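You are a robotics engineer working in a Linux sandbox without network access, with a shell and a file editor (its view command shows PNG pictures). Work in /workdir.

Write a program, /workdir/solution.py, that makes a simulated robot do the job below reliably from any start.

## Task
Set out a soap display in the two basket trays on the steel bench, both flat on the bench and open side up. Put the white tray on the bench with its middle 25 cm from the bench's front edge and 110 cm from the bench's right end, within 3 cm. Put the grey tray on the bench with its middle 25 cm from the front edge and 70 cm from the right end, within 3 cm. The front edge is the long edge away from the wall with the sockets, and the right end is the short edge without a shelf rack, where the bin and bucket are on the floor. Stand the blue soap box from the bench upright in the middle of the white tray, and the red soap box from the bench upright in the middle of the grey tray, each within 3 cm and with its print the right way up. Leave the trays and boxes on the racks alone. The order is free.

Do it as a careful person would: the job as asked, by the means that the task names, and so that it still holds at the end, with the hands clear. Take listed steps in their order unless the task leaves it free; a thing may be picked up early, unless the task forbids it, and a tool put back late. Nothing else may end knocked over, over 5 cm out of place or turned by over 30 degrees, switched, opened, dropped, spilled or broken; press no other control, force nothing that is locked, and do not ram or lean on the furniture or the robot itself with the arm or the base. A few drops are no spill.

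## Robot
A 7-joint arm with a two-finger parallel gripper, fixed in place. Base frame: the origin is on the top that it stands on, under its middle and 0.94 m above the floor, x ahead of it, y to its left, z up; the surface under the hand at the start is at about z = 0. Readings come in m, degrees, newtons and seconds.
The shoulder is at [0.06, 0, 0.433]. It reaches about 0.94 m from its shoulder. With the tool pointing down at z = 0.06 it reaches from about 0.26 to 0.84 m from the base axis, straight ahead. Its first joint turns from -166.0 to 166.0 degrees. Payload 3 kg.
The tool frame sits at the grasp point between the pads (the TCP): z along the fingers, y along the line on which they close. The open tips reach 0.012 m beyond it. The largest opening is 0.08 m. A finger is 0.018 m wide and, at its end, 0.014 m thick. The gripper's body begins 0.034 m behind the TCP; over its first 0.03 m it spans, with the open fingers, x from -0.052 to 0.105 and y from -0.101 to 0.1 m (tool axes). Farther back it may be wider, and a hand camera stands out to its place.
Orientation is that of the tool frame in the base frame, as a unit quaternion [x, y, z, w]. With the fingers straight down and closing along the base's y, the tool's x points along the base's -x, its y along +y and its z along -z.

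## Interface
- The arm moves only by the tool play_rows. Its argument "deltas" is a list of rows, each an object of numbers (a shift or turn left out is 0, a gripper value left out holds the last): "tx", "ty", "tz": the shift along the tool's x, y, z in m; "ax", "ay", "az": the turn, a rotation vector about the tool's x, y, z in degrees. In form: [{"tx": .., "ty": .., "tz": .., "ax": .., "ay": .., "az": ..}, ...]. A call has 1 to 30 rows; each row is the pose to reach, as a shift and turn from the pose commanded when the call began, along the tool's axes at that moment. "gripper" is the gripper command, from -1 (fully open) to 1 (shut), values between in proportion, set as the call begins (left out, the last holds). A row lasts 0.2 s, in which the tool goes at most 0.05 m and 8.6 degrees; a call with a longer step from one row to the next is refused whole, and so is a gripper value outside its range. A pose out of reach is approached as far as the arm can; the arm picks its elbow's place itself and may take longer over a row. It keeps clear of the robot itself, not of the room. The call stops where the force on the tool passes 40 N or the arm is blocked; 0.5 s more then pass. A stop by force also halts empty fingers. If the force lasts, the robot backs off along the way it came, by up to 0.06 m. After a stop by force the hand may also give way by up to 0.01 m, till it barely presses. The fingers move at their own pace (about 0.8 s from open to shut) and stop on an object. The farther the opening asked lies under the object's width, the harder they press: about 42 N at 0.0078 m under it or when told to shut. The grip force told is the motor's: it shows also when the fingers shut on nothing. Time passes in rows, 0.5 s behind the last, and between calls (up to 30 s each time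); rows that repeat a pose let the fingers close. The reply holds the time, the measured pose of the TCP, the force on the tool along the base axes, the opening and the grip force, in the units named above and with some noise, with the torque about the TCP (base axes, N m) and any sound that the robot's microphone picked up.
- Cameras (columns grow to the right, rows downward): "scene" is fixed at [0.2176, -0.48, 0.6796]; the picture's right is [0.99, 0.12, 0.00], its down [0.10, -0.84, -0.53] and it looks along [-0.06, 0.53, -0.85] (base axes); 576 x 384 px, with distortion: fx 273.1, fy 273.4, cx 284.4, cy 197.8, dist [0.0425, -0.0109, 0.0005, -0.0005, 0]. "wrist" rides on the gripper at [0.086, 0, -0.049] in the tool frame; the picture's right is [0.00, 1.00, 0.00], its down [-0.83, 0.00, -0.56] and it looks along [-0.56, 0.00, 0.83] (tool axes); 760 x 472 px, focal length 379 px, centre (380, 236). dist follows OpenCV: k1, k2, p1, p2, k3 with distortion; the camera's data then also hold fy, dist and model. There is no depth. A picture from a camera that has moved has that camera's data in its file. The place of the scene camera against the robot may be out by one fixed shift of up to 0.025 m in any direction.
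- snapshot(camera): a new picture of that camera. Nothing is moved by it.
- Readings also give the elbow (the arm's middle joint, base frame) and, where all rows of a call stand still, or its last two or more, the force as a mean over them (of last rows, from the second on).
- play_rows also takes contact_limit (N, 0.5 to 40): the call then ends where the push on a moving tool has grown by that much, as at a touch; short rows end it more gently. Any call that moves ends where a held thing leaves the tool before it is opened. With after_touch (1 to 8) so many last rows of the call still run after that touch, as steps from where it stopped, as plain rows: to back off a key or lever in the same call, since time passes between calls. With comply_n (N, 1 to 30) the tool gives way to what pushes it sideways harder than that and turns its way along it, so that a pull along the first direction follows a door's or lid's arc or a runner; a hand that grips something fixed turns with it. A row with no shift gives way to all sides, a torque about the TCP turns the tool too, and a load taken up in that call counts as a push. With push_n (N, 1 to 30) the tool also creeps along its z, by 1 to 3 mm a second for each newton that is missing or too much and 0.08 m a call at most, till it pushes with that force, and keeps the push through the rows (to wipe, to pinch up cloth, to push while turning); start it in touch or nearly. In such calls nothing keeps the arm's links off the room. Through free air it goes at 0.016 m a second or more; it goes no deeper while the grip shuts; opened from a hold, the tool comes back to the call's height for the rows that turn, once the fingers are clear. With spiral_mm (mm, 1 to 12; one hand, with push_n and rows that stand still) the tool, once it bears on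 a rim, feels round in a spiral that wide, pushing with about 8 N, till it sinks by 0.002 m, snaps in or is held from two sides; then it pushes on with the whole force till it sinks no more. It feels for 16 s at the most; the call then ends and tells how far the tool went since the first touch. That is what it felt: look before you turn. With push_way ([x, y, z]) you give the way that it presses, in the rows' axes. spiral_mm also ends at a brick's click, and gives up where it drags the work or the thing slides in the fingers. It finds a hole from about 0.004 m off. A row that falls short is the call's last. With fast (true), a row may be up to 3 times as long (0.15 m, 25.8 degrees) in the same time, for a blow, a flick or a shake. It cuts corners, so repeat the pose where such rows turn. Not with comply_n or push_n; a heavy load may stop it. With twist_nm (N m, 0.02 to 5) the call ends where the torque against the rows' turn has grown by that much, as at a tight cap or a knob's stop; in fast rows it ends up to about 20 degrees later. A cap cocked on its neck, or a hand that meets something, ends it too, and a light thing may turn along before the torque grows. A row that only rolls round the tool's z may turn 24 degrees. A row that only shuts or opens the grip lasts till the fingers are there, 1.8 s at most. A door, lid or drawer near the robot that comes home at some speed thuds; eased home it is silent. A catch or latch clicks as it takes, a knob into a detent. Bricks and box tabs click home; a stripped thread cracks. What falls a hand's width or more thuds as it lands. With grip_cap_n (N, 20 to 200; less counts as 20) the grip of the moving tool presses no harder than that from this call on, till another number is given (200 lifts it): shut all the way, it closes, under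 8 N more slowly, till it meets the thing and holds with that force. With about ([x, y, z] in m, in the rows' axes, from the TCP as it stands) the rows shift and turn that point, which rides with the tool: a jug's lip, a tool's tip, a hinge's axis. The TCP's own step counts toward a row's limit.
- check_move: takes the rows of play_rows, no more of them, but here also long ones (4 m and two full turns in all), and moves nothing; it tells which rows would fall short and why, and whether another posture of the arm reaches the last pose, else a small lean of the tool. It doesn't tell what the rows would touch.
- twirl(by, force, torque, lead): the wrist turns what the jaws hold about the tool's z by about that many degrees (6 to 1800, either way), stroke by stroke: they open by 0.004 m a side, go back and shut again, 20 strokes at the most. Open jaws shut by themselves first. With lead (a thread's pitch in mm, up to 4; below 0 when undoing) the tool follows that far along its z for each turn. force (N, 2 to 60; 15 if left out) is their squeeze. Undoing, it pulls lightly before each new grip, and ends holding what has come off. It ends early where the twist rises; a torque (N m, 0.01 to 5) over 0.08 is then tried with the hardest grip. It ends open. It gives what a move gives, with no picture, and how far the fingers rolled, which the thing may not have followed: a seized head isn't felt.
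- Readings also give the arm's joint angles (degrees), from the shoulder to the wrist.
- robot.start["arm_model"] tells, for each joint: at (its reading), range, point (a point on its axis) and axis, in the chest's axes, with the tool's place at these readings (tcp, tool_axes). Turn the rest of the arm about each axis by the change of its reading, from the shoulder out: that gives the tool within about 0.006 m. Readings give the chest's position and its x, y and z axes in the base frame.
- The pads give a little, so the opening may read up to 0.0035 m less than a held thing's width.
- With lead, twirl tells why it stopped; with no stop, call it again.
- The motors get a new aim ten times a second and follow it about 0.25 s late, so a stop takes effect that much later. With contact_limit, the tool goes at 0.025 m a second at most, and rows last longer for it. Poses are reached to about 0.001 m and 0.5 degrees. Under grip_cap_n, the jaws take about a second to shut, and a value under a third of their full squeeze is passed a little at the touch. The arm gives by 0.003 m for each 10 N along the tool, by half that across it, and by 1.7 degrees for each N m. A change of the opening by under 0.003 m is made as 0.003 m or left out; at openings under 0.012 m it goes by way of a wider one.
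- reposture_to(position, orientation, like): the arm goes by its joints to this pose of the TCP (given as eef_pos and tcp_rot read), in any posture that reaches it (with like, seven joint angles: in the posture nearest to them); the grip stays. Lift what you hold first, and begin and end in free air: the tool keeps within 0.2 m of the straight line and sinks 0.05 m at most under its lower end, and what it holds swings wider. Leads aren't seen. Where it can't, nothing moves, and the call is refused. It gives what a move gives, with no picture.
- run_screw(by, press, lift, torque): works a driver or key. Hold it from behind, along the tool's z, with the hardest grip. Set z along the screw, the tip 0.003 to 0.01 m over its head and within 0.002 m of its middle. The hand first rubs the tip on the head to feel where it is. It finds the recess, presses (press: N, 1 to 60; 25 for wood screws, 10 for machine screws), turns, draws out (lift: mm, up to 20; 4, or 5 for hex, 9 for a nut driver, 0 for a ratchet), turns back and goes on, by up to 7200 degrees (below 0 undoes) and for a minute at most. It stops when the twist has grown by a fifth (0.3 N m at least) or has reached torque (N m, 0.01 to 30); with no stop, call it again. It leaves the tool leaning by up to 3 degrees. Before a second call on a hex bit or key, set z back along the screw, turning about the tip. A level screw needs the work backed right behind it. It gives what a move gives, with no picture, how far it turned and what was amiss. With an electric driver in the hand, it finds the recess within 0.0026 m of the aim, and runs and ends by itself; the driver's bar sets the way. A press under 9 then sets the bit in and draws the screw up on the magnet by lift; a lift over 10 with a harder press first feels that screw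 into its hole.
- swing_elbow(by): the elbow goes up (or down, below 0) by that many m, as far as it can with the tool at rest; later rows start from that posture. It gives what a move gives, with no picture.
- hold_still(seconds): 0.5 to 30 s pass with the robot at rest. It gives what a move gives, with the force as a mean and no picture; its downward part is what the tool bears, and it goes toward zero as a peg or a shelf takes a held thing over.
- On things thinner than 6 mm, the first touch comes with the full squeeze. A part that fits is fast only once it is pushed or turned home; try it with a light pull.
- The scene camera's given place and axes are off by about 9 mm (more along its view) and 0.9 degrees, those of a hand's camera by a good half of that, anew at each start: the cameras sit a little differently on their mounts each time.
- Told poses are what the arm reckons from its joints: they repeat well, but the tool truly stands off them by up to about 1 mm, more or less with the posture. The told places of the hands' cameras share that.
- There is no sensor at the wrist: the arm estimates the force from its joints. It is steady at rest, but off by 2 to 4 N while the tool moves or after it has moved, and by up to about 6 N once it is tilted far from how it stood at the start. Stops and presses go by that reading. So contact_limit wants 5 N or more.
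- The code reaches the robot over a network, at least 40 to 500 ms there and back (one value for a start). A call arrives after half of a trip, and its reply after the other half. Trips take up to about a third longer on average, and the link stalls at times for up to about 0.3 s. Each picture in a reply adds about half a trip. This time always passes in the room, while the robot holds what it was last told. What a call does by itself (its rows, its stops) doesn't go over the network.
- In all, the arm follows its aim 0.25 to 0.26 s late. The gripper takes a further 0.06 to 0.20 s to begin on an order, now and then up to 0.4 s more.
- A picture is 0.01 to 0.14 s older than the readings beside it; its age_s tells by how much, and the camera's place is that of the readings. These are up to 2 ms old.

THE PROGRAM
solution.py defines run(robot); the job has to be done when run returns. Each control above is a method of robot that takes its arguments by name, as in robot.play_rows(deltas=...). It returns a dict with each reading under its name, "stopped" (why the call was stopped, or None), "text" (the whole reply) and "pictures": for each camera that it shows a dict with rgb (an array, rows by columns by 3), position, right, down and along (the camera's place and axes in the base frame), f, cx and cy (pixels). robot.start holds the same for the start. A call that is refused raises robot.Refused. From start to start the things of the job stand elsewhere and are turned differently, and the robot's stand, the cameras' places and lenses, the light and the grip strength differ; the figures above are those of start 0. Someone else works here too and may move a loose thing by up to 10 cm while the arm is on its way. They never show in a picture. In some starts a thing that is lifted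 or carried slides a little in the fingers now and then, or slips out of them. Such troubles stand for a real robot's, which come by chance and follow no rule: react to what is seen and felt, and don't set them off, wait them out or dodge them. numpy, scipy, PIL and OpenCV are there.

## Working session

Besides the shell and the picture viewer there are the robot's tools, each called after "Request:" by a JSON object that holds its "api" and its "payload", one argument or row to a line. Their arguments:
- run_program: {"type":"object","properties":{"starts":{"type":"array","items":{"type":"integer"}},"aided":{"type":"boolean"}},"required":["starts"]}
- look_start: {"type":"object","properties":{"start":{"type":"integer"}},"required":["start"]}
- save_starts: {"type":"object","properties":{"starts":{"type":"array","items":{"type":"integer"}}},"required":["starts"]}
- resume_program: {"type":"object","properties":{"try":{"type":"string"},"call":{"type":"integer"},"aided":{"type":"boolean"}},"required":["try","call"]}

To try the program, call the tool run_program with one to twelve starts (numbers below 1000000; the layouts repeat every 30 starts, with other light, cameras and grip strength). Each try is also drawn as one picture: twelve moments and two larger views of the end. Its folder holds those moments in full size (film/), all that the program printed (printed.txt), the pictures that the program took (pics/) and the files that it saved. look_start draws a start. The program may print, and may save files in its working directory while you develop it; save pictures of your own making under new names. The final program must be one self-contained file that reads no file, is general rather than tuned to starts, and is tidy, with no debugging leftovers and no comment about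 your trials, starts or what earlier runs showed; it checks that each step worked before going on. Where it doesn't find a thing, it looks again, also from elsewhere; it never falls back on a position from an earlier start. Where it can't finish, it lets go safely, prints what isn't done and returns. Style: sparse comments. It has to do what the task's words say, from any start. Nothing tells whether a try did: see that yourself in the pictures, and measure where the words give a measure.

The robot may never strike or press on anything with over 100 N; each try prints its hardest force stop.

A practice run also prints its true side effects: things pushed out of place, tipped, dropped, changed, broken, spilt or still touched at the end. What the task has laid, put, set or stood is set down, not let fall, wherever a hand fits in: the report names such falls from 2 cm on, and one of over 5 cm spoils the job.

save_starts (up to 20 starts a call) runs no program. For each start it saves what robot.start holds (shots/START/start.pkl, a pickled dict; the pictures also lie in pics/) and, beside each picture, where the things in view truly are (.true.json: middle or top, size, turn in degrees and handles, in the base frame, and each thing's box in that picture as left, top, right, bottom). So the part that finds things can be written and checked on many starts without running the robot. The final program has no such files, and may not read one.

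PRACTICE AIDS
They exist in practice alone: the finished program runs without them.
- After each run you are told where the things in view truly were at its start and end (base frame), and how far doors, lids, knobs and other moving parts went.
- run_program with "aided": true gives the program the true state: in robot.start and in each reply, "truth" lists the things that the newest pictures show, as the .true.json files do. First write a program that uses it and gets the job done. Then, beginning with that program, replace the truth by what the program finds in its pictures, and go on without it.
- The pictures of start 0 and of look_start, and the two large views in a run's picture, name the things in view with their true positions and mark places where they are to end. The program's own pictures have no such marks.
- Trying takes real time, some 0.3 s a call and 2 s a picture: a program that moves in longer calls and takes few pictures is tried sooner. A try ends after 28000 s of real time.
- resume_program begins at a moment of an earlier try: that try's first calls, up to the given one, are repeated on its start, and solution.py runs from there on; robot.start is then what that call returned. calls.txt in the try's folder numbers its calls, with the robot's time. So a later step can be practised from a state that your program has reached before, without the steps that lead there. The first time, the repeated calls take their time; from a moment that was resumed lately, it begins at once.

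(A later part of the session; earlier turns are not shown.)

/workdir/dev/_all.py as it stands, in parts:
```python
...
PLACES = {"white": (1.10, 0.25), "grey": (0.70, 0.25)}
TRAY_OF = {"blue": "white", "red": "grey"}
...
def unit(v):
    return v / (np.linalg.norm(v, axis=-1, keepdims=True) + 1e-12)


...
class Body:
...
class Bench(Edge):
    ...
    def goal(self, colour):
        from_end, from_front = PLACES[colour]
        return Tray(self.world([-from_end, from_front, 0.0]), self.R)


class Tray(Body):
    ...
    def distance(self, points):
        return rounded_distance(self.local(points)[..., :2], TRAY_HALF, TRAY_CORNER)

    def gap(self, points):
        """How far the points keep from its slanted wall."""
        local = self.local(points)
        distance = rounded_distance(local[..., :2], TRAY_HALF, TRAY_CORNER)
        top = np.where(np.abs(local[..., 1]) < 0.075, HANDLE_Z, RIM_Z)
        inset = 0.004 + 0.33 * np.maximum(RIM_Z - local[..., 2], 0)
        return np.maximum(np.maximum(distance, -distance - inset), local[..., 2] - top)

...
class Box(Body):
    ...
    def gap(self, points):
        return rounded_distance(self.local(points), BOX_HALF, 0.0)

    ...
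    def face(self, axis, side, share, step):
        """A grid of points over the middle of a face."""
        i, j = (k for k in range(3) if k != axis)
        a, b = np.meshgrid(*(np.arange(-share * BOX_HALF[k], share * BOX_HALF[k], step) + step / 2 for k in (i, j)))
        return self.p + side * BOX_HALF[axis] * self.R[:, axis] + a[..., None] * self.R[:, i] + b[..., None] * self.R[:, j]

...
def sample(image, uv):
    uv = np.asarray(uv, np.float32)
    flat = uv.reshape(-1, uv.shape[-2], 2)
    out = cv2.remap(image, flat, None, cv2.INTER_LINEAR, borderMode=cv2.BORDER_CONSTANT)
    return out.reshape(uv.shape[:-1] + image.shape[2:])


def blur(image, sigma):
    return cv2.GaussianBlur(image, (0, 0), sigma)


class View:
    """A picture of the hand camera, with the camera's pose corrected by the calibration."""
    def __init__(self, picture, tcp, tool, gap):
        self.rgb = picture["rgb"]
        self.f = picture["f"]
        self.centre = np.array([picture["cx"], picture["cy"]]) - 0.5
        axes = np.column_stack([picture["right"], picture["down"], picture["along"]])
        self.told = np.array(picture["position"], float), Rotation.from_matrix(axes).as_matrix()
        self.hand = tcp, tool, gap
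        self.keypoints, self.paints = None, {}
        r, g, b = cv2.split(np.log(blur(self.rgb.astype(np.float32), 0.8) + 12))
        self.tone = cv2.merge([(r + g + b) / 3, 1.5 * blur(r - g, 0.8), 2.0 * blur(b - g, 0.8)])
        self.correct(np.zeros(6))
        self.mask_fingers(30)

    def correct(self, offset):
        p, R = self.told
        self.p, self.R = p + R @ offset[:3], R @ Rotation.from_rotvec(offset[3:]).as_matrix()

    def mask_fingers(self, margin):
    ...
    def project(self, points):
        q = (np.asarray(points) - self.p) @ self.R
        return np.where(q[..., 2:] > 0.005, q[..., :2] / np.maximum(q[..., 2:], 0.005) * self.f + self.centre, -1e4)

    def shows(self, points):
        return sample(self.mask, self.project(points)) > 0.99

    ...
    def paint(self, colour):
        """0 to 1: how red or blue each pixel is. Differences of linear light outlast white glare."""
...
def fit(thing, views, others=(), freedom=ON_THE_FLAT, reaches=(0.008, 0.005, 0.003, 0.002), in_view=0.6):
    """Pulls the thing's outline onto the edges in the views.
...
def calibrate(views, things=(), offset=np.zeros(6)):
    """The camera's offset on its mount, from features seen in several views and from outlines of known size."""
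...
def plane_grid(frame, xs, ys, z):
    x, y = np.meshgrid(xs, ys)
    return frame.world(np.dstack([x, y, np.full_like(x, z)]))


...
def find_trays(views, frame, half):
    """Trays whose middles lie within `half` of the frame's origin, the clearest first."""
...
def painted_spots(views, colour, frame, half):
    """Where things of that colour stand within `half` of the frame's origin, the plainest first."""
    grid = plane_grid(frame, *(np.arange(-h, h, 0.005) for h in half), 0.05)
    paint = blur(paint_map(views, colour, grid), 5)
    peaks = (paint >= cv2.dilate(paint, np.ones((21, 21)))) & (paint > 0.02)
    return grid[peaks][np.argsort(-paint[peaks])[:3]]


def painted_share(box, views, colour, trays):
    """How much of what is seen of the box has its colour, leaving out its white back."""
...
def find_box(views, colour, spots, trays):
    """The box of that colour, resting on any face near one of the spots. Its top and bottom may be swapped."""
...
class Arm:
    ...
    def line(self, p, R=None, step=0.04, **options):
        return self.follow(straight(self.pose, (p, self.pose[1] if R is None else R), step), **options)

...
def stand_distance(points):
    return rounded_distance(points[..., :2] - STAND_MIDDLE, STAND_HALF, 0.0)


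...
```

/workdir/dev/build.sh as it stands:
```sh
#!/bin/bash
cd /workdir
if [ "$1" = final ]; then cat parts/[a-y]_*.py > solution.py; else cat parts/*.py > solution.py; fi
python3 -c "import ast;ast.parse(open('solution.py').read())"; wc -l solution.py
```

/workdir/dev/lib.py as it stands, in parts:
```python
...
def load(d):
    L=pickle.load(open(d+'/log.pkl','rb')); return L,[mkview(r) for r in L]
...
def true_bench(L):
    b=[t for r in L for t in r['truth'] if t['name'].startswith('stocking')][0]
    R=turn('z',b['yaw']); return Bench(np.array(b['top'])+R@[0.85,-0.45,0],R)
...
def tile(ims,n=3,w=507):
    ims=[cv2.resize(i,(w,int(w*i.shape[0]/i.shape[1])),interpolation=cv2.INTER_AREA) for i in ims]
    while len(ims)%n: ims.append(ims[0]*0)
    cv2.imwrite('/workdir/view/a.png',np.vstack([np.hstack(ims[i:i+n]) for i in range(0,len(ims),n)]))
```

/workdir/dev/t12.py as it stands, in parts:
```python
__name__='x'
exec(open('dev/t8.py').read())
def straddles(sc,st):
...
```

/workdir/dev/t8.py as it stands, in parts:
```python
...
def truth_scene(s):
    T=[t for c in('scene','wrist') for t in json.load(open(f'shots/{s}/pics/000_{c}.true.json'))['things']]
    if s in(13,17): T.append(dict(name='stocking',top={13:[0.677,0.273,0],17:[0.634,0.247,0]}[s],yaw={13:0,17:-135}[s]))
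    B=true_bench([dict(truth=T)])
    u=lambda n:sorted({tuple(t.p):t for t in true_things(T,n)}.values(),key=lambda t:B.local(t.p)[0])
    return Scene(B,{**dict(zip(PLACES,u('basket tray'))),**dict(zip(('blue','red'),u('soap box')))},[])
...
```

Request:
{"api": "run_program", "payload": {
  "starts": [18002,18035,18068,18101,18134,18167,18200,18233,18266,18299]
}}

```text
start 18002: the program ran to its end; ended at 199 s after 104 calls; force stops 0; side effects: none; picture: runs/044_start18002/film.png
truly, at the start (base frame, m): basket tray middle [0.366, 0.257, 0.038], turned 10.0 degrees; stocking bench top top [0.627, 0.273, 0.0], turned 0.0 degrees; basket tray middle [0.821, 0.18, 0.038], turned -10.0 degrees; soap box middle [0.477, -0.019, 0.038], turned 0.0 degrees; tray top [0.366, 0.257, 0.003], turned 10.0 degrees; soap box middle [0.658, -0.136, 0.038], turned 0.0 degrees; grey tray top [0.821, 0.18, 0.003], turned -10.0 degrees
truly, at the end (base frame, m): basket tray middle [0.373, 0.073, 0.038], turned 1.0 degrees; stocking bench top top [0.627, 0.273, 0.0], turned 0.0 degrees; basket tray middle [0.779, 0.073, 0.038], turned -1.0 degrees; soap box middle [0.374, 0.073, 0.041], turned 1.0 degrees; soap box middle [0.777, 0.075, 0.041], turned -1.0 degrees
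truly, parts that move: price checker switch turns from 8 (shut) to -8 (open) degrees: 8 at the start, 8 to 8 on the way, 8 at the end; kitchen scale tare button slides from 0 (shut) to 2 (open) mm: -0 at the start, -0 to -0 on the way, -0 at the end; printer lid turns from 0 (shut) to 100 (open) degrees: -0 at the start, -0 to -0 on the way, -0 at the end
Done: both trays are in place, each with its box upright in the middle.

start 18035: the program ran to its end; ended at 282 s after 148 calls; force stops 0; side effects: none; picture: runs/044_start18035/film.png
truly, at the start (base frame, m): basket tray middle [0.373, 0.166, 0.038], turned 10.0 degrees; stocking bench top top [0.627, 0.273, 0.0], turned 0.0 degrees; basket tray middle [0.86, 0.144, 0.038], turned -10.0 degrees; soap box middle [0.42, -0.12, 0.038], turned 0.0 degrees; tray top [0.373, 0.166, 0.003], turned 10.0 degrees; soap box middle [0.669, -0.117, 0.038], turned 0.0 degrees; grey tray top [0.86, 0.144, 0.003], turned -10.0 degrees
truly, at the end (base frame, m): basket tray middle [0.374, 0.071, 0.038], turned 1.0 degrees; stocking bench top top [0.627, 0.273, 0.0], turned 0.0 degrees; basket tray middle [0.777, 0.071, 0.038], turned 0.0 degrees; soap box middle [0.378, 0.068, 0.041], turned 1.0 degrees; tray top [0.374, 0.071, 0.003], turned 1.0 degrees; soap box middle [0.778, 0.072, 0.041], turned 0.0 degrees; grey tray top [0.777, 0.071, 0.003], turned 0.0 degrees
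truly, parts that move: top drawer unit drawer slides from 0 (shut) to 465 (open) mm: 0 at the start, 0 to 0 on the way, 0 at the end; second drawer unit drawer slides from 0 (shut) to 465 (open) mm: 0 at the start, 0 to 0 on the way, 0 at the end
Done: both trays are in place, each with its box upright in the middle.

start 18068: the program ran to its end; ended at 308 s after 156 calls; force stops 0; side effects: none; picture: runs/044_start18068/film.png
truly, at the start (base frame, m): basket tray middle [0.401, 0.196, 0.038], turned 10.0 degrees; stocking bench top top [0.677, 0.323, 0.0], turned 0.0 degrees; basket tray middle [0.899, 0.175, 0.038], turned -10.0 degrees; soap box middle [0.447, -0.042, 0.038], turned 0.0 degrees; tray top [0.401, 0.196, 0.003], turned 10.0 degrees; soap box middle [0.812, -0.063, 0.038], turned 0.0 degrees; grey tray top [0.899, 0.175, 0.003], turned -10.0 degrees
truly, at the end (base frame, m): basket tray middle [0.423, 0.122, 0.038], turned 1.0 degrees; stocking bench top top [0.677, 0.323, 0.0], turned 0.0 degrees; basket tray middle [0.828, 0.122, 0.038], turned 0.0 degrees; soap box middle [0.424, 0.122, 0.041], turned 2.0 degrees; soap box middle [0.828, 0.123, 0.041], turned 0.0 degrees
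truly, parts that move: kitchen scale tare button slides from 0 (shut) to 2 (open) mm: -0 at the start, -0 to -0 on the way, -0 at the end; price checker switch turns from 8 (shut) to -8 (open) degrees: 8 at the start, 8 to 8 on the way, 8 at the end; print key slides from 0 (shut) to 3 (open) mm: -0 at the start, -0 to -0 on the way, -0 at the end; printer switch turns from 8 (shut) to -8 (open) degrees: 8 at the start, 8 to 8 on the way, 8 at the end
Done: both trays are in place, each with its box upright in the middle.

start 18101: the program ran to its end; ended at 266 s after 121 calls; force stops 0; side effects: none; picture: runs/044_start18101/film.png
truly, at the start (base frame, m): basket tray middle [0.333, 0.297, 0.038], turned 10.0 degrees; stocking bench top top [0.677, 0.323, 0.0], turned 0.0 degrees; basket tray middle [0.87, 0.25, 0.038], turned -10.0 degrees; soap box middle [0.524, -0.023, 0.038], turned 0.0 degrees; tray top [0.333, 0.297, 0.003], turned 10.0 degrees; soap box middle [0.734, -0.069, 0.038], turned 0.0 degrees; grey tray top [0.87, 0.25, 0.003], turned -10.0 degrees
truly, at the end (base frame, m): basket tray middle [0.418, 0.122, 0.038], turned 1.0 degrees; stocking bench top top [0.677, 0.323, 0.0], turned 0.0 degrees; basket tray middle [0.82, 0.122, 0.038], turned 0.0 degrees; soap box middle [0.419, 0.119, 0.041], turned 1.0 degrees; soap box middle [0.819, 0.121, 0.041], turned 0.0 degrees
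truly, parts that move: kitchen scale tare button slides from 0 (shut) to 2 (open) mm: -0 at the start, -0 to -0 on the way, -0 at the end; price checker switch turns from 8 (shut) to -8 (open) degrees: 8 at the start, 8 to 8 on the way, 8 at the end
Done: both trays are in place, each with its box upright in the middle.

start 18134: the program ran to its end; ended at 261 s after 142 calls; force stops 0; side effects: none; picture: runs/044_start18134/film.png
truly, at the start (base frame, m): basket tray middle [0.344, 0.125, 0.038], turned 10.0 degrees; stocking bench top top [0.677, 0.223, 0.0], turned 0.0 degrees; basket tray middle [0.879, 0.177, 0.038], turned -10.0 degrees; soap box middle [0.545, -0.132, 0.038], turned 0.0 degrees; tray top [0.344, 0.125, 0.003], turned 10.0 degrees; soap box middle [0.812, -0.195, 0.038], turned 0.0 degrees; grey tray top [0.879, 0.177, 0.003], turned -10.0 degrees; kitchen scale tare button middle [0.23, 0.459, 0.019], slid to -0.0 (shut 0.0, open 0.002); kitchen scale middle [0.175, 0.545, 0.009], turned 0.0 degrees; price checker middle [0.535, 0.495, 0.095], turned 0.0 degrees; sponge middle [0.01, 0.44, 0.016]; spray bottle middle [-0.02, 0.595, 0.135], turned -20.0 degrees; price checker switch middle [0.672, 0.445, 0.06], turned to 8.0 degrees (shut 8.0, open -8.0)
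truly, at the end (base frame, m): basket tray middle [0.422, 0.023, 0.038], turned 2.0 degrees; stocking bench top top [0.677, 0.223, 0.0], turned 0.0 degrees; basket tray middle [0.826, 0.023, 0.038], turned 1.0 degrees; soap box middle [0.424, 0.022, 0.041], turned 1.0 degrees; soap box middle [0.826, 0.023, 0.041], turned 1.0 degrees
truly, parts that move: kitchen scale tare button slides from 0 (shut) to 2 (open) mm: -0 at the start, -0 to -0 on the way, -0 at the end; price checker switch turns from 8 (shut) to -8 (open) degrees: 8 at the start, 8 to 8 on the way, 8 at the end; top drawer unit drawer slides from 0 (shut) to 465 (open) mm: 0 at the start, 0 to 0 on the way, 0 at the end; second drawer unit drawer slides from 0 (shut) to 465 (open) mm: 0 at the start, 0 to 0 on the way, 0 at the end; print key slides from 0 (shut) to 3 (open) mm: -0 at the start, -0 to -0 on the way, -0 at the end; printer switch turns from 8 (shut) to -8 (open) degrees: 8 at the start, 8 to 8 on the way, 8 at the end; printer lid turns from 0 (shut) to 100 (open) degrees: -0 at the start, -0 to -0 on the way, -0 at the end
Done: both trays are in place, each with its box upright in the middle.

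start 18167: the program ran to its end; ended at 220 s after 121 calls; force stops 0; side effects: none; picture: runs/044_start18167/film.png
truly, at the start (base frame, m): basket tray middle [0.781, 0.444, 0.038], turned -125.0 degrees; stocking bench top top [0.634, 0.248, 0.0], turned -135.0 degrees; basket tray middle [0.452, 0.129, 0.038], turned -145.0 degrees; soap box middle [0.558, 0.572, 0.038], turned -135.0 degrees; tray top [0.781, 0.444, 0.003], turned -125.0 degrees; soap box middle [0.274, 0.493, 0.038], turned -135.0 degrees; grey tray top [0.452, 0.129, 0.003], turned -145.0 degrees; print key middle [0.667, -0.073, 0.081], slid to -0.0 (shut 0.0, open 0.003); printer switch middle [0.621, -0.119, 0.08], turned to 8.0 degrees (shut 8.0, open -8.0); price checker switch middle [0.794, 0.094, 0.06], turned to 8.0 degrees (shut 8.0, open -8.0); label printer middle [0.666, -0.115, 0.038], turned -135.0 degrees; printer lid middle [0.716, -0.165, 0.082], turned to -0.0 degrees (shut 0.0, open 100.0); price checker plug middle [0.888, -0.124, 0.11], turned -135.0 degrees; price checker middle [0.926, 0.156, 0.095], turned -135.0 degrees; rubber stamp middle [0.435, -0.272, 0.039], turned -125.0 degrees; price checker cord middle [0.903, -0.064, 0.017]
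truly, at the end (base frame, m): basket tray middle [0.668, 0.561, 0.038], turned -136.0 degrees; stocking bench top top [0.634, 0.248, 0.0], turned -135.0 degrees; basket tray middle [0.386, 0.281, 0.038], turned -136.0 degrees; soap box middle [0.669, 0.559, 0.041], turned -137.0 degrees; soap box middle [0.388, 0.28, 0.041], turned -136.0 degrees
truly, parts that move: print key slides from 0 (shut) to 3 (open) mm: -0 at the start, -0 to -0 on the way, -0 at the end; printer switch turns from 8 (shut) to -8 (open) degrees: 8 at the start, 8 to 8 on the way, 8 at the end; price checker switch turns from 8 (shut) to -8 (open) degrees: 8 at the start, 8 to 8 on the way, 8 at the end; printer lid turns from 0 (shut) to 100 (open) degrees: -0 at the start, -0 to -0 on the way, -0 at the end
Done: both trays are in place, each with its box upright in the middle.

start 18200: the program ran to its end; ended at 191 s after 104 calls; force stops 0; side effects: none; picture: runs/044_start18200/film.png
truly, at the start (base frame, m): basket tray middle [0.363, 0.204, 0.038], turned 10.0 degrees; stocking bench top top [0.577, 0.323, 0.0], turned 0.0 degrees; basket tray middle [0.81, 0.182, 0.038], turned -10.0 degrees; soap box middle [0.421, -0.027, 0.038], turned 0.0 degrees; tray top [0.363, 0.204, 0.003], turned 10.0 degrees; soap box middle [0.669, -0.049, 0.038], turned 0.0 degrees; grey tray top [0.81, 0.182, 0.003], turned -10.0 degrees
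truly, at the end (base frame, m): basket tray middle [0.335, 0.124, 0.038], turned 0.0 degrees; stocking bench top top [0.577, 0.323, 0.0], turned 0.0 degrees; basket tray middle [0.726, 0.125, 0.038], turned -1.0 degrees; soap box middle [0.336, 0.124, 0.041], turned -1.0 degrees; tray top [0.335, 0.124, 0.003], turned 0.0 degrees; soap box middle [0.723, 0.125, 0.041], turned -2.0 degrees; grey tray top [0.726, 0.125, 0.003], turned -1.0 degrees
truly, parts that move: top drawer unit drawer slides from 0 (shut) to 465 (open) mm: 0 at the start, 0 to 0 on the way, 0 at the end
Done: both trays are in place, each with its box upright in the middle.

start 18233: the program ran to its end; ended at 74 s after 46 calls; force stops 0; side effects: none; picture: runs/044_start18233/film.png
truly, at the start (base frame, m): basket tray middle [0.379, 0.261, 0.038], turned 10.0 degrees; stocking bench top top [0.677, 0.323, 0.0], turned 0.0 degrees; basket tray middle [0.855, 0.272, 0.038], turned -10.0 degrees; soap box middle [0.456, -0.032, 0.038], turned 0.0 degrees; tray top [0.379, 0.261, 0.003], turned 10.0 degrees; soap box middle [0.726, -0.065, 0.038], turned 0.0 degrees; grey tray top [0.855, 0.272, 0.003], turned -10.0 degrees
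truly, at the end (base frame, m): basket tray middle [0.379, 0.261, 0.038], turned 10.0 degrees; stocking bench top top [0.677, 0.323, 0.0], turned 0.0 degrees; basket tray middle [0.855, 0.272, 0.038], turned -10.0 degrees; soap box middle [0.456, -0.032, 0.038], turned 0.0 degrees; tray top [0.379, 0.261, 0.003], turned 10.0 degrees; soap box middle [0.726, -0.065, 0.038], turned 0.0 degrees; grey tray top [0.855, 0.272, 0.003], turned -10.0 degrees
Stopped: Trouble('could not find the blue box')
Not done: the display is not set out, or could not be checked

start 18266: the program ran to its end; ended at 248 s after 121 calls; force stops 0; side effects: none; picture: runs/044_start18266/film.png
truly, at the start (base frame, m): basket tray middle [0.353, 0.161, 0.038], turned 10.0 degrees; stocking bench top top [0.677, 0.223, 0.0], turned 0.0 degrees; basket tray middle [0.892, 0.134, 0.038], turned -10.0 degrees; soap box middle [0.476, -0.072, 0.038], turned 0.0 degrees; tray top [0.353, 0.161, 0.003], turned 10.0 degrees; soap box middle [0.769, -0.161, 0.038], turned 0.0 degrees; grey tray top [0.892, 0.134, 0.003], turned -10.0 degrees; price checker middle [0.535, 0.495, 0.095], turned 0.0 degrees; price checker switch middle [0.672, 0.445, 0.06], turned to 8.0 degrees (shut 8.0, open -8.0)
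truly, at the end (base frame, m): basket tray middle [0.416, 0.023, 0.038], turned 1.0 degrees; stocking bench top top [0.677, 0.223, 0.0], turned 0.0 degrees; basket tray middle [0.821, 0.024, 0.038], turned 1.0 degrees; soap box middle [0.417, 0.021, 0.041], turned 1.0 degrees; soap box middle [0.82, 0.023, 0.041], turned 1.0 degrees
truly, parts that move: price checker switch turns from 8 (shut) to -8 (open) degrees: 8 at the start, 8 to 8 on the way, 8 at the end; top drawer unit drawer slides from 0 (shut) to 465 (open) mm: 0 at the start, 0 to 0 on the way, 0 at the end; second drawer unit drawer slides from 0 (shut) to 465 (open) mm: 0 at the start, 0 to 0 on the way, 0 at the end; print key slides from 0 (shut) to 3 (open) mm: -0 at the start, -0 to -0 on the way, -0 at the end; printer switch turns from 8 (shut) to -8 (open) degrees: 8 at the start, 8 to 8 on the way, 8 at the end
Done: both trays are in place, each with its box upright in the middle.

start 18299: the program ran to its end; ended at 230 s after 104 calls; force stops 0; side effects: none; picture: runs/044_start18299/film.png
truly, at the start (base frame, m): basket tray middle [0.373, 0.247, 0.038], turned 10.0 degrees; stocking bench top top [0.627, 0.273, 0.0], turned 0.0 degrees; basket tray middle [0.831, 0.168, 0.038], turned -10.0 degrees; soap box middle [0.439, -0.119, 0.038], turned 0.0 degrees; tray top [0.373, 0.247, 0.003], turned 10.0 degrees; soap box middle [0.666, -0.117, 0.038], turned 0.0 degrees; grey tray top [0.831, 0.168, 0.003], turned -10.0 degrees; price checker switch middle [0.622, 0.495, 0.06], turned to 8.0 degrees (shut 8.0, open -8.0)
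truly, at the end (base frame, m): basket tray middle [0.375, 0.073, 0.038], turned 0.0 degrees; stocking bench top top [0.627, 0.273, 0.0], turned 0.0 degrees; basket tray middle [0.781, 0.073, 0.038], turned -1.0 degrees; soap box middle [0.378, 0.072, 0.041], turned 0.0 degrees; tray top [0.375, 0.073, 0.003], turned 0.0 degrees; soap box middle [0.782, 0.076, 0.041], turned -1.0 degrees; grey tray top [0.781, 0.073, 0.003], turned -1.0 degrees
truly, parts that move: price checker switch turns from 8 (shut) to -8 (open) degrees: 8 at the start, 8 to 8 on the way, 8 at the end; top drawer unit drawer slides from 0 (shut) to 465 (open) mm: 0 at the start, 0 to 0 on the way, 0 at the end; printer switch turns from 8 (shut) to -8 (open) degrees: 8 at the start, 8 to 8 on the way, 8 at the end; second drawer unit drawer slides from 0 (shut) to 465 (open) mm: 0 at the start, 0 to 0 on the way, 0 at the end
Done: both trays are in place, each with its box upright in the middle.
```

```bash
cd /workdir; cat >> /tmp/ends.txt <<'E'
18002 .627 .273 0 .373 .073 .779 .073 .374 .073 .777 .075
18035 .627 .273 0 .374 .071 .777 .071 .378 .068 .778 .072
18068 .677 .323 0 .423 .122 .828 .122 .424 .122 .828 .123
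18101 .677 .323 0 .418 .122 .82 .122 .419 .119 .819 .121
18134 .677 .223 0 .422 .023 .826 .023 .424 .022 .826 .023
18167 .634 .248 -135 .668 .561 .386 .281 .669 .559 .388 .28
18200 .577 .323 0 .335 .124 .726 .125 .336 .124 .723 .125
18266 .677 .223 0 .416 .023 .821 .024 .417 .021 .82 .023
18299 .627 .273 0 .375 .073 .781 .073 .378 .072 .782 .076
E
python3 - <<'E'
from PIL import Image, ImageDraw
import glob
P=sorted(glob.glob('runs/044_start18233/pics/*_wrist.png'))[-9:]
W,H=570,354
im=Image.new('RGB',(W*3,H*3))
for i,n in enumerate(P):
    p=Image.open(n).resize((W,H)); ImageDraw.Draw(p).text((5,5),n[-13:],fill='yellow'); im.paste(p,((i%3)*W,(i//3)*H))
im.save('/tmp/sheet.png')
E
dev/build.sh
```

```text
1431 solution.py
```

View /tmp/sheet.png

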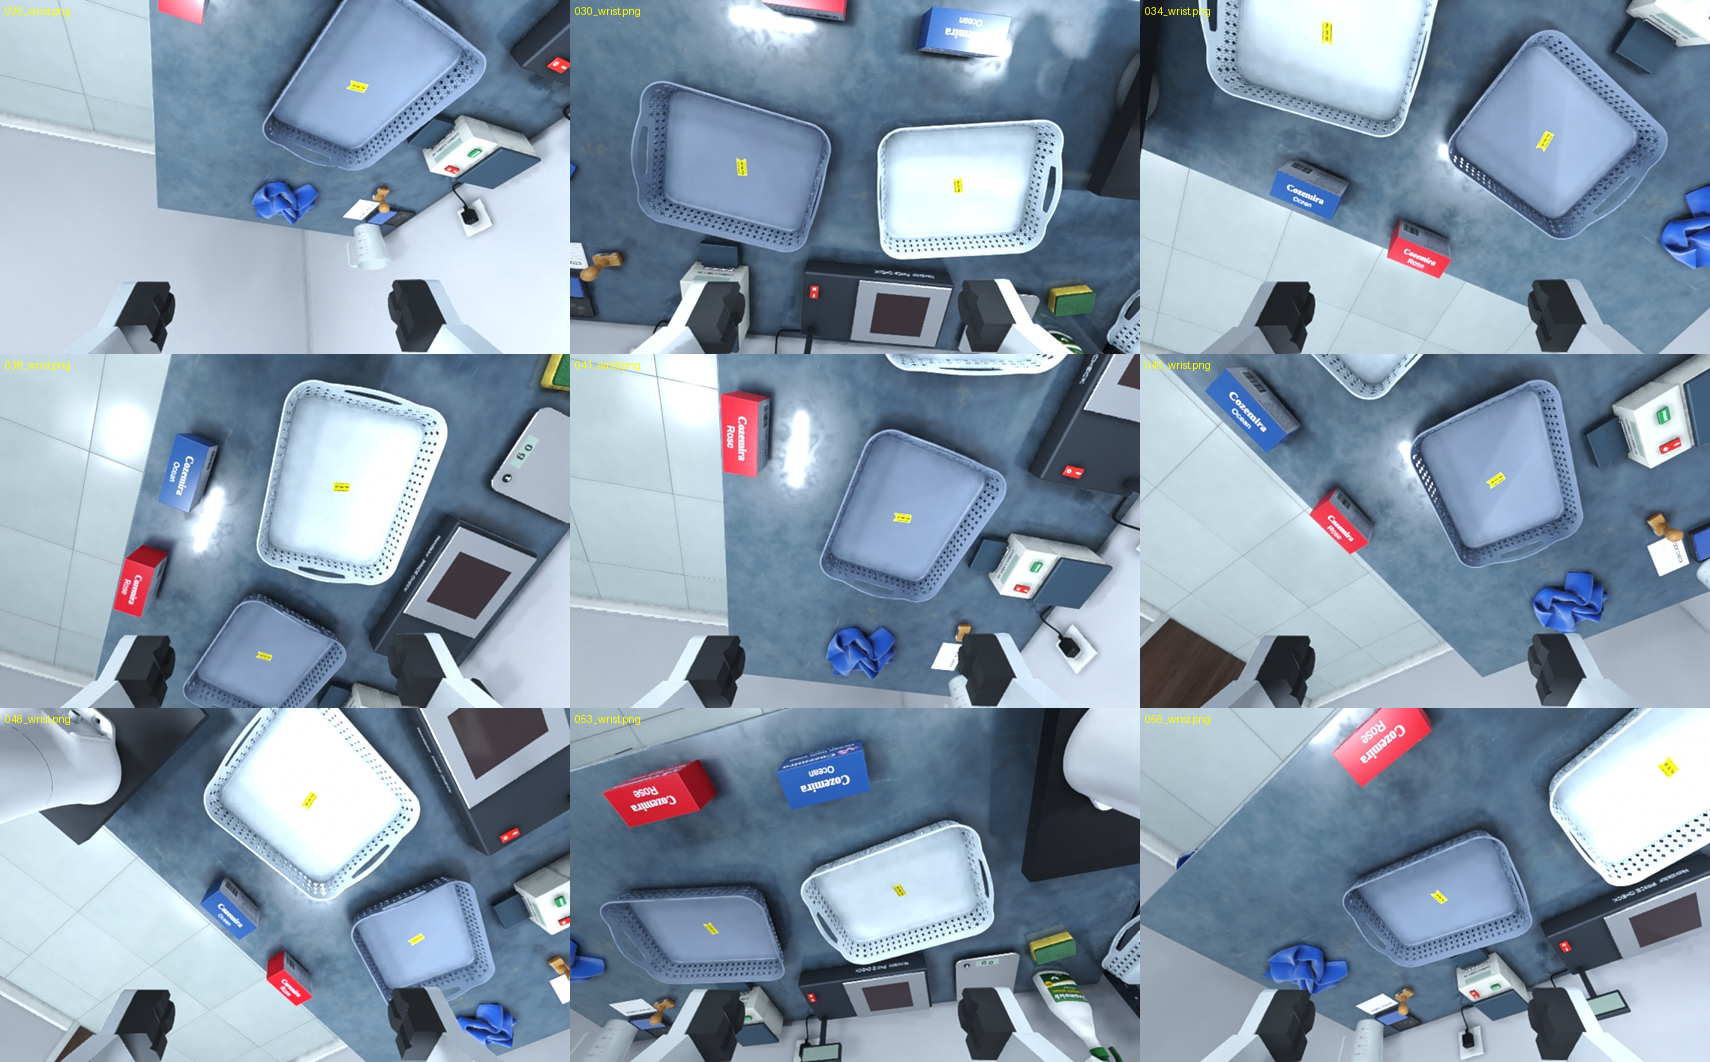

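Request:
{"api": "run_program", "payload": {
  "starts": [18233],
  "aided": true
}}

```text
start 18233: the program ran to its end; ended at 72 s after 46 calls; force stops 0; side effects: none; picture: runs/045_start18233/film.png
truly, at the start (base frame, m): basket tray middle [0.379, 0.261, 0.038], turned 10.0 degrees; stocking bench top top [0.677, 0.323, 0.0], turned 0.0 degrees; basket tray middle [0.855, 0.272, 0.038], turned -10.0 degrees; soap box middle [0.456, -0.032, 0.038], turned 0.0 degrees; tray top [0.379, 0.261, 0.003], turned 10.0 degrees; soap box middle [0.726, -0.065, 0.038], turned 0.0 degrees; grey tray top [0.855, 0.272, 0.003], turned -10.0 degrees
truly, at the end (base frame, m): basket tray middle [0.379, 0.261, 0.038], turned 10.0 degrees; stocking bench top top [0.677, 0.323, 0.0], turned 0.0 degrees; basket tray middle [0.855, 0.272, 0.038], turned -10.0 degrees; soap box middle [0.456, -0.032, 0.038], turned 0.0 degrees; tray top [0.379, 0.261, 0.003], turned 10.0 degrees; soap box middle [0.726, -0.065, 0.038], turned 0.0 degrees; grey tray top [0.855, 0.272, 0.003], turned -10.0 degrees
Stopped: Trouble('could not find the blue box')
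Not done: the display is not set out, or could not be checked
```

```bash
cd /workdir; cat > dev/t14.py <<'E'
exec(open('dev/lib.py').read())
L,V=load('runs/045_start18233')
B=true_bench(L)
off=L[-1]['offset']
for v in V: v.correct(off); v.mask_fingers(10)
area=Body(np.mean([B.goal(c).p for c in PLACES],axis=0)+B.R@[0,0.05,0],B.R)
for views in (V[-8:-4],V[-6:-2],V[-4:]):
    trays=find_trays(views,area,(0.45,0.25))[:2]
    sp=painted_spots(views,'blue',area,(0.6,0.32)); print(sp)
    b=find_box(views,'blue',sp,trays); print(b.p,b.quality)
    b=find_box(views,'blue',[np.array([0.456,-0.032,0.05])],trays); print(' true',b.p,b.quality,painted_share(b,views,'blue',trays))
tile([x for v in V[-6:] for x in (v.rgb[:,:,::-1],cv2.cvtColor((v.paint('blue')*255).astype(np.uint8),cv2.COLOR_GRAY2BGR))],4,420)
E
python3 dev/t14.py; ls -d runs/*/log.pkl | wc -l; ls shots | wc -l; ls dev
```

```text
[[0.897 0.293 0.05 ]
 [1.222 0.233 0.05 ]
 [1.222 0.303 0.05 ]]
[1.206 0.243 0.039] 0.19897623651448929
 true [ 0.456 -0.031  0.039] 0.829938806484427 0.7415126937551387
[[0.757 0.273 0.05 ]
 [0.897 0.218 0.05 ]
 [1.222 0.308 0.05 ]]
[0.868 0.162 0.032] 0.3885804330048344
 true [ 0.456 -0.031  0.039] 0.877665226060117 0.9171974742646212
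[[1.222 0.248 0.05 ]
 [0.762 0.293 0.05 ]
 [0.897 0.223 0.05 ]]
[0.704 0.293 0.039] 0.3056034315531145
 true [ 0.456 -0.031  0.039] 0.8168536860554456 0.9271811829588741
85
40
_all.py
beside.py
build.sh
collect.py
drop.py
lib.py
mont.py
montage.py
o.sh
s.sh
sc.py
t1.py
t10.py
t11.py
t12.py
t13.py
t14.py
t15.py
t16.py
t2.py
t3.py
t4.py
t5.py
t6.py
t7.py
t8.py
t9.py
v0.py
```

View /workdir/view/a.png

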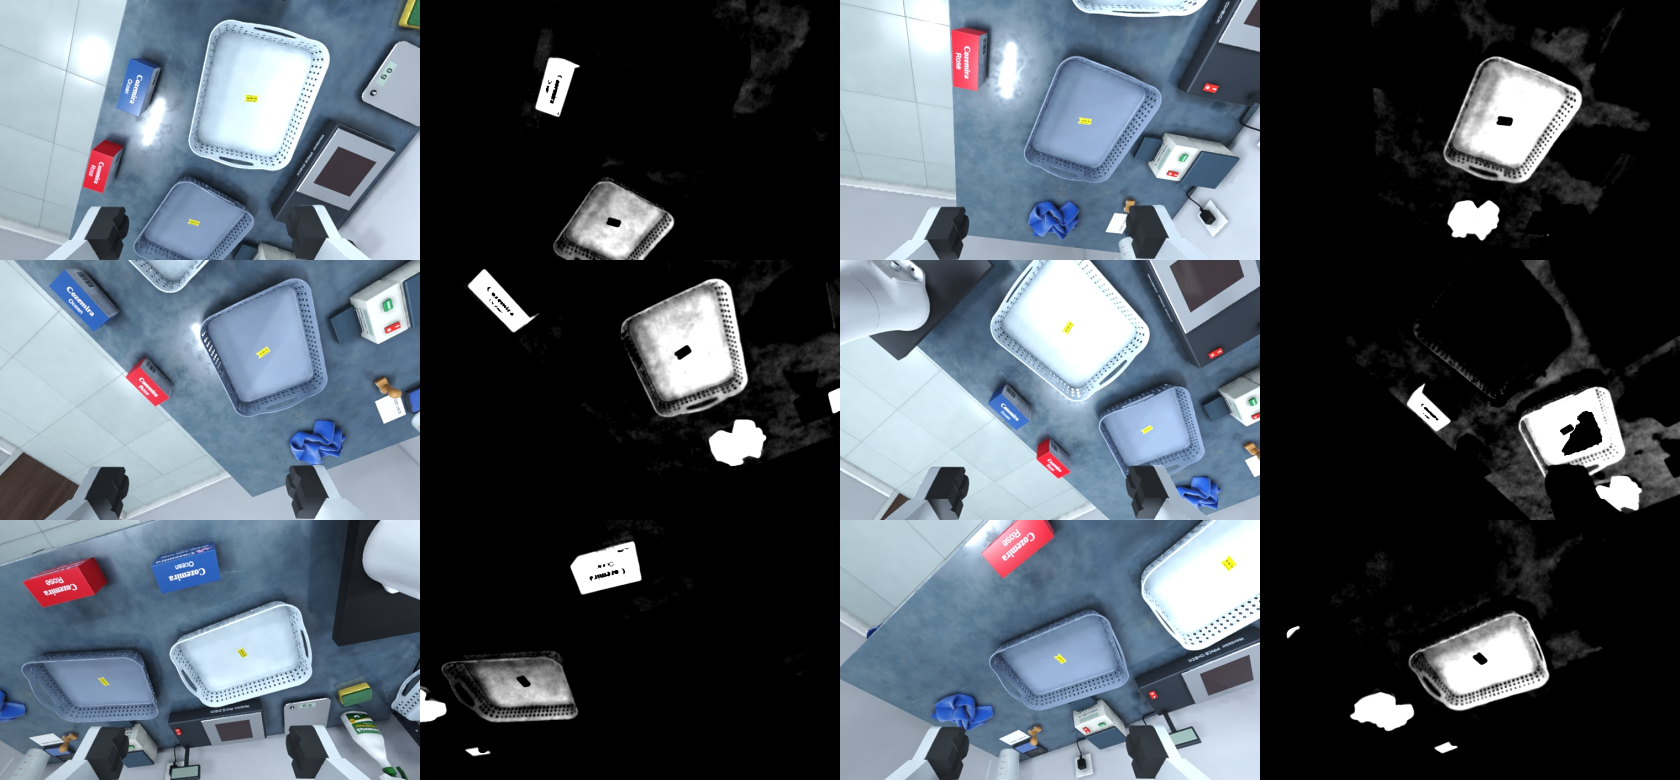

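```bash
cd /workdir; for f in t10 t15 t16; do echo "## $f"; cat dev/$f.py; done; ls shots | tr '\n' ' '; python3 -c "
import json;d=json.load(open('shots/0/pics/000_wrist.true.json'));print(d['things'][:3])"
```

```text
## t10
exec(open('dev/lib.py').read())
for d in sys.argv[1:]:
    L=pickle.load(open(d+'/log.pkl','rb')); out=[]
    for r in L:
        if 'close_in' not in r['tag'] or r['reading']['finger_gap']<0.06: continue
        v=mkview(r); v.correct(r['offset']); v.mask_fingers(8)
        T=true_things([t for t in r['truth'] if t.get('tilt')==0],'soap box')
        if not T: continue
        b=min(T,key=lambda b:flat_distance(b.p,v.hand[0]))
        if flat_distance(b.p,v.hand[0])>0.02: continue
        f=fit(b,[v]); g=fit(b,[v],freedom=ANY_WAY[[0,1,2,5]])
        out.append(f"{((f.p-b.p)@v.hand[1]*1000)[:2].round(1)} q{f.quality:.2f} dz{(g.p-b.p)[2]*1000:.1f}")
    print(d[5:],np.round(r['offset']*1000,1),' '.join(out[:3]))
## t15
exec(open('dev/lib.py').read())
ims=[]
for d,k in (('runs/017_start28',31),('runs/014_start7',47),('runs/014_start7',53)):
    L,V=load(d); v=V[k]; v.correct(L[k]['offset']); v.mask_fingers(8)
    T=true_things(L[k]['truth'],'basket tray'); t=min(T,key=lambda t:flat_distance(t.p,v.hand[0]))
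    f=fit(t,[v],in_view=0.06); m=match_outline(t,v,0.002); print(f.quality,err(f,[t]),m[5],len(m[0]))
    ims.append(draw(v,[t]))
tile(ims,3,520)
## t16
import sys
sys.argv=['x','up','0','0']
exec(open('dev/t11.py').read())
sc=truth_scene(19); T=sc.things
T['white']=T['white'].placed([.365,.074],10); T['grey']=T['grey'].placed([.798,.135],-1)
T['blue']=T['blue'].placed([.365,.073],10).resting(.003)
for y in (-.062,-.056,-.052,-.049,-.046,-.043):
  for x in (.66,.722,.76):
    T['red']=T['red'].placed([x,y],0)
    t0=time.time(); print(x,y,round(sc.box_room('red',T['red']),4),*simulate(replace(sc,things=dict(T)),np.random.default_rng(0)),round(time.time()-t0,1))
s,name,sc,rng=make(77); print({n:(t.p.round(3),round(t.yaw)) for n,t in sc.things.items()})
0 1 10 11 12 13 14 15 16 17 18 19 2 20 21 22 23 24 25 26 27 28 29 3 30 31 32 33 34 35 36 37 38 39 4 5 6 7 8 9 [{'name': 'basket tray', 'centre': [0.37, 0.176, 0.038], 'size': [0.362, 0.294, 0.076], 'yaw': 10.0, 'tilt': 0, 'foot_top_z': [0.0, 0.076], 'box': [484, 0, 760, 143]}, {'name': 'stocking bench top', 'top': [0.677, 0.223, 0.0], 'size': [1.69, 0.896], 'yaw': 0.0}, {'name': 'basket tray', 'centre': [0.897, 0.073, 0.038], 'size': [0.362, 0.294, 0.076], 'yaw': -10.0, 'tilt': 0, 'foot_top_z': [0.0, 0.076], 'box': [310, 281, 648, 472]}]
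```

Request:
{"api": "save_starts", "payload": {
  "starts": [20003,20004,20005,20006,20007,20008,20009,20010,20011,20012,20013,20014,20015,20016,20017,20018,20019,20020,20021,20022]
}}

```text
shots/20003: start.pkl, pics/000_scene.true.json, pics/000_wrist.true.json
shots/20004: start.pkl, pics/000_scene.true.json, pics/000_wrist.true.json
shots/20005: start.pkl, pics/000_scene.true.json, pics/000_wrist.true.json
shots/20006: start.pkl, pics/000_scene.true.json, pics/000_wrist.true.json
shots/20007: start.pkl, pics/000_scene.true.json, pics/000_wrist.true.json
shots/20008: start.pkl, pics/000_scene.true.json, pics/000_wrist.true.json
shots/20009: start.pkl, pics/000_scene.true.json, pics/000_wrist.true.json
shots/20010: start.pkl, pics/000_scene.true.json, pics/000_wrist.true.json
shots/20011: start.pkl, pics/000_scene.true.json, pics/000_wrist.true.json
shots/20012: start.pkl, pics/000_scene.true.json, pics/000_wrist.true.json
shots/20013: start.pkl, pics/000_scene.true.json, pics/000_wrist.true.json
shots/20014: start.pkl, pics/000_scene.true.json, pics/000_wrist.true.json
shots/20015: start.pkl, pics/000_scene.true.json, pics/000_wrist.true.json
shots/20016: start.pkl, pics/000_scene.true.json, pics/000_wrist.true.json
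shots/20017: start.pkl, pics/000_scene.true.json, pics/000_wrist.true.json
shots/20018: start.pkl, pics/000_scene.true.json, pics/000_wrist.true.json
shots/20019: start.pkl, pics/000_scene.true.json, pics/000_wrist.true.json
shots/20020: start.pkl, pics/000_scene.true.json, pics/000_wrist.true.json
shots/20021: start.pkl, pics/000_scene.true.json, pics/000_wrist.true.json
shots/20022: start.pkl, pics/000_scene.true.json, pics/000_wrist.true.json
```

```bash
cd /workdir; cat runs/044_start18233/pics/038_wrist.json; cat > dev/data.py <<'E'
__name__='x'
exec(open('dev/t8.py').read())
MOUNT=np.column_stack([[0,1,0],unit(np.array([-0.83,0,-0.56])),unit(np.array([-0.56,0,0.83]))])
def pic_view(path,change=None):
    j=json.load(open(path[:-3]+'json')); rgb=cv2.imread(path)[:,:,::-1].copy()
    if change: rgb=change(rgb)
    C=np.column_stack([j['right'],j['down'],j['along']]); R=C@MOUNT.T
    return View({**j,'rgb':rgb},np.array(j['position'])-R@[0.086,0,-0.049],R,0.08)
def survey_pics(d):
    out=[]
    for p in sorted(glob.glob(d+'/pics/*_wrist.png'))[1:]:
        if json.load(open(p[:-3]+'json'))['position'][2]<0.3: break
        out.append(p)
    return out
def runs():
    seen={}
    for d in sorted(glob.glob('runs/*_start*')):
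        n=int(d.split('/')[1][:3]); s=int(d.split('start')[-1])
        if n>=14 and os.path.exists(d+'/pics/000_wrist.png') and os.path.exists(d+'/calls.txt') and len(survey_pics(d))>=11: seen[s]=d
    return seen
E
cat > dev/prep.py <<'E'
exec(open('dev/data.py').read())
part=int(sys.argv[1]); out={}
for i,(s,d) in enumerate(sorted(runs().items())):
    if i%2!=part: continue
    P=survey_pics(d); sc=truth_scene(s%30)
    if s==18233: P=P[:-4]
    V=[pic_view(p) for p in P[:5]+P[-4:]]
    off=calibrate(V); 
    for v in V: v.mask_fingers(10)
    things=[fit(t,V[-4:]) for t in sc.things.values()]
    off=calibrate(V,things,off)
    things={n:fit(t,V[-4:]) for n,t in zip(sc.things,things)}
    out[s]=dict(pics=P,off=off,things={n:(t.p,t.R,t.quality) for n,t in things.items()})
    print(s,len(P),[round(t.quality,2) for t in things.values()],flush=True)
pickle.dump(out,open(f'dev/prep{part}.pkl','wb'))
E
export OMP_NUM_THREADS=1; python3 dev/prep.py 0 > /tmp/p0.txt 2>&1 & python3 dev/prep.py 1 > /tmp/p1.txt 2>&1; wait; cat /tmp/p0.txt /tmp/p1.txt | wc -l; cat /tmp/p0.txt /tmp/p1.txt | awk '{print}' | grep "0\.[0-6]" 
```

```text
{"position": [0.3171, 0.1071, 0.5888], "right": [-0.3863, 0.9224, 0.0028], "down": [0.8658, 0.3615, 0.3459], "along": [0.3181, 0.136, -0.9383], "f": 378.6, "cx": 380.0, "cy": 236.0, "age_s": 0.019}118
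771 11 [0.64, 0.96, 0.86, 0.88]
3297 11 [0.67, 0.93, 0.87, 0.87]
9299 11 [0.69, 0.95, 0.91, 0.88]
```

```bash
cd /workdir; cat >> dev/data.py <<'E'
def prepared():
    D={}
    for k in (0,1): D.update(pickle.load(open(f'dev/prep{k}.pkl','rb')))
    return D
def setup(s,e,change=None,pics=None):
    V=[pic_view(p,change) for p in (pics or e['pics'][-4:])]
    for v in V: v.correct(e['off']); v.mask_fingers(10)
    T={n:(Tray if n in PLACES else Box)(*t) for n,t in e['things'].items()}
    B=truth_scene(s%30).bench
    return V,T,B
E
cat > dev/stats.py <<'E'
exec(open('dev/data.py').read())
D=prepared(); S=[]
for s,e in sorted(D.items()):
    V,T,B=setup(s,e)
    for v in V:
        light=(blur(v.rgb.astype(np.float32),1.0)/255)**2.2
        coarse=light[::4,::4]+1e-4
        row=dict(s=s,cast=np.median(coarse/coarse[...,1:2],axis=(0,1)),level=np.median(coarse[...,1]))
        for n,t in T.items():
            pts=(t.face(2,1,0.9,0.004) if n in TRAY_OF else plane_grid(t,np.linspace(-.12,.12,25),np.linspace(-.1,.1,21),0.003)).reshape(-1,3)
            ok=v.shows(pts)
            if ok.mean()>0.5: row[n]=sample(light,v.project(pts))[ok]
        pts=plane_grid(B,np.linspace(-1.25,-0.45,50),np.linspace(0.02,0.55,30),0).reshape(-1,3)
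        ok=v.shows(pts)&np.all([T[n].distance(pts)>0.05 for n in PLACES]+[T[n].gap(pts)>0.06 for n in TRAY_OF]+[stand_distance(pts)>0.05],axis=0)
        if ok.sum()>30: row['bench']=sample(light,v.project(pts))[ok]
        S.append(row)
pickle.dump(S,open('/tmp/stats.pkl','wb'))
im=np.full((700,1800,3),255,np.uint8)
col={'blue':(255,0,0),'red':(0,0,255),'grey':(90,90,90),'white':(200,200,0),'bench':(0,160,0)}
for r in S:
    for n,c in col.items():
        if n not in r: continue
        m=np.median(r[n],axis=0); m2=m/r['cast'].clip(.8,1.25)**.7
        rad=5 if r['s']==18233 else 2
        cv2.circle(im,(int(600+np.log(m2[1])*110),int(650-np.clip((m2[2]-max(m2[:2]))/min(m2[1]+.004,.1),-.3,6)*100)),rad,c,-1)
        cv2.circle(im,(int(1200+np.log(m2[1])*110),int(650-np.clip((m2[2]-max(m2[:2]))/(m2[1]+.004),-.3,6)*100)),rad,c,-1)
        cv2.circle(im,(int(1780+np.log(m2[1]/r['level'])*90-250),int(650-np.clip((m2[2]-m2[0])/(m2[2]+m2[0]),-.1,1)*600)),rad,c,-1)
for y in (.55,1.15): cv2.line(im,(0,int(650-y*100)),(1200,int(650-y*100)),(0,0,0),1)
cv2.imwrite('view/a.png',im)
print('level',np.percentile([r['level'] for r in S],[0,5,50,95,100]))
print('cast',np.percentile([r['cast'] for r in S],[0,5,50,95,100],axis=0))
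for n in col:
    M=np.array([np.median(r[n],axis=0) for r in S if n in r]); print(n,'g',np.percentile(M[:,1],[0,5,50,95,100]),'r/g',np.percentile(M[:,0]/M[:,1],[0,5,50,95,100]),'b/g',np.percentile(M[:,2]/M[:,1],[0,5,50,95,100]))
print([(r['level'],r['cast']) for r in S if r['s']==18233])
E
python3 dev/stats.py
```

```text
level [0.032 0.068 0.137 0.248 0.387]
cast [[0.51  1.    0.903]
 [0.599 1.    1.064]
 [0.723 1.    1.258]
 [0.856 1.    1.49 ]
 [1.119 1.    1.706]]
blue g [0.029 0.055 0.11  0.439 0.803] r/g [0.133 0.188 0.324 0.783 1.194] b/g [0.961 1.284 2.621 3.586 4.596]
red g [0.006 0.009 0.028 0.177 0.678] r/g [ 1.128  3.245 15.524 36.122 53.063] b/g [0.978 1.168 1.751 2.353 2.816]
grey g [0.075 0.111 0.189 0.336 0.492] r/g [0.576 0.618 0.714 0.827 1.063] b/g [1.021 1.173 1.364 1.53  1.663]
white g [0.23  0.278 0.417 0.62  0.998] r/g [0.674 0.714 0.805 0.912 1.174] b/g [0.887 1.012 1.125 1.245 1.339]
bench g [0.027 0.055 0.11  0.206 0.324] r/g [0.426 0.48  0.618 0.764 0.988] b/g [0.965 1.127 1.308 1.552 1.71 ]
[(np.float32(0.1934662), array([0.631, 1.   , 1.494], dtype=float32)), (np.float32(0.29948342), array([0.708, 1.   , 1.396], dtype=float32)), (np.float32(0.38722032), array([0.776, 1.   , 1.248], dtype=float32)), (np.float32(0.34401006), array([0.725, 1.   , 1.349], dtype=float32))]
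```

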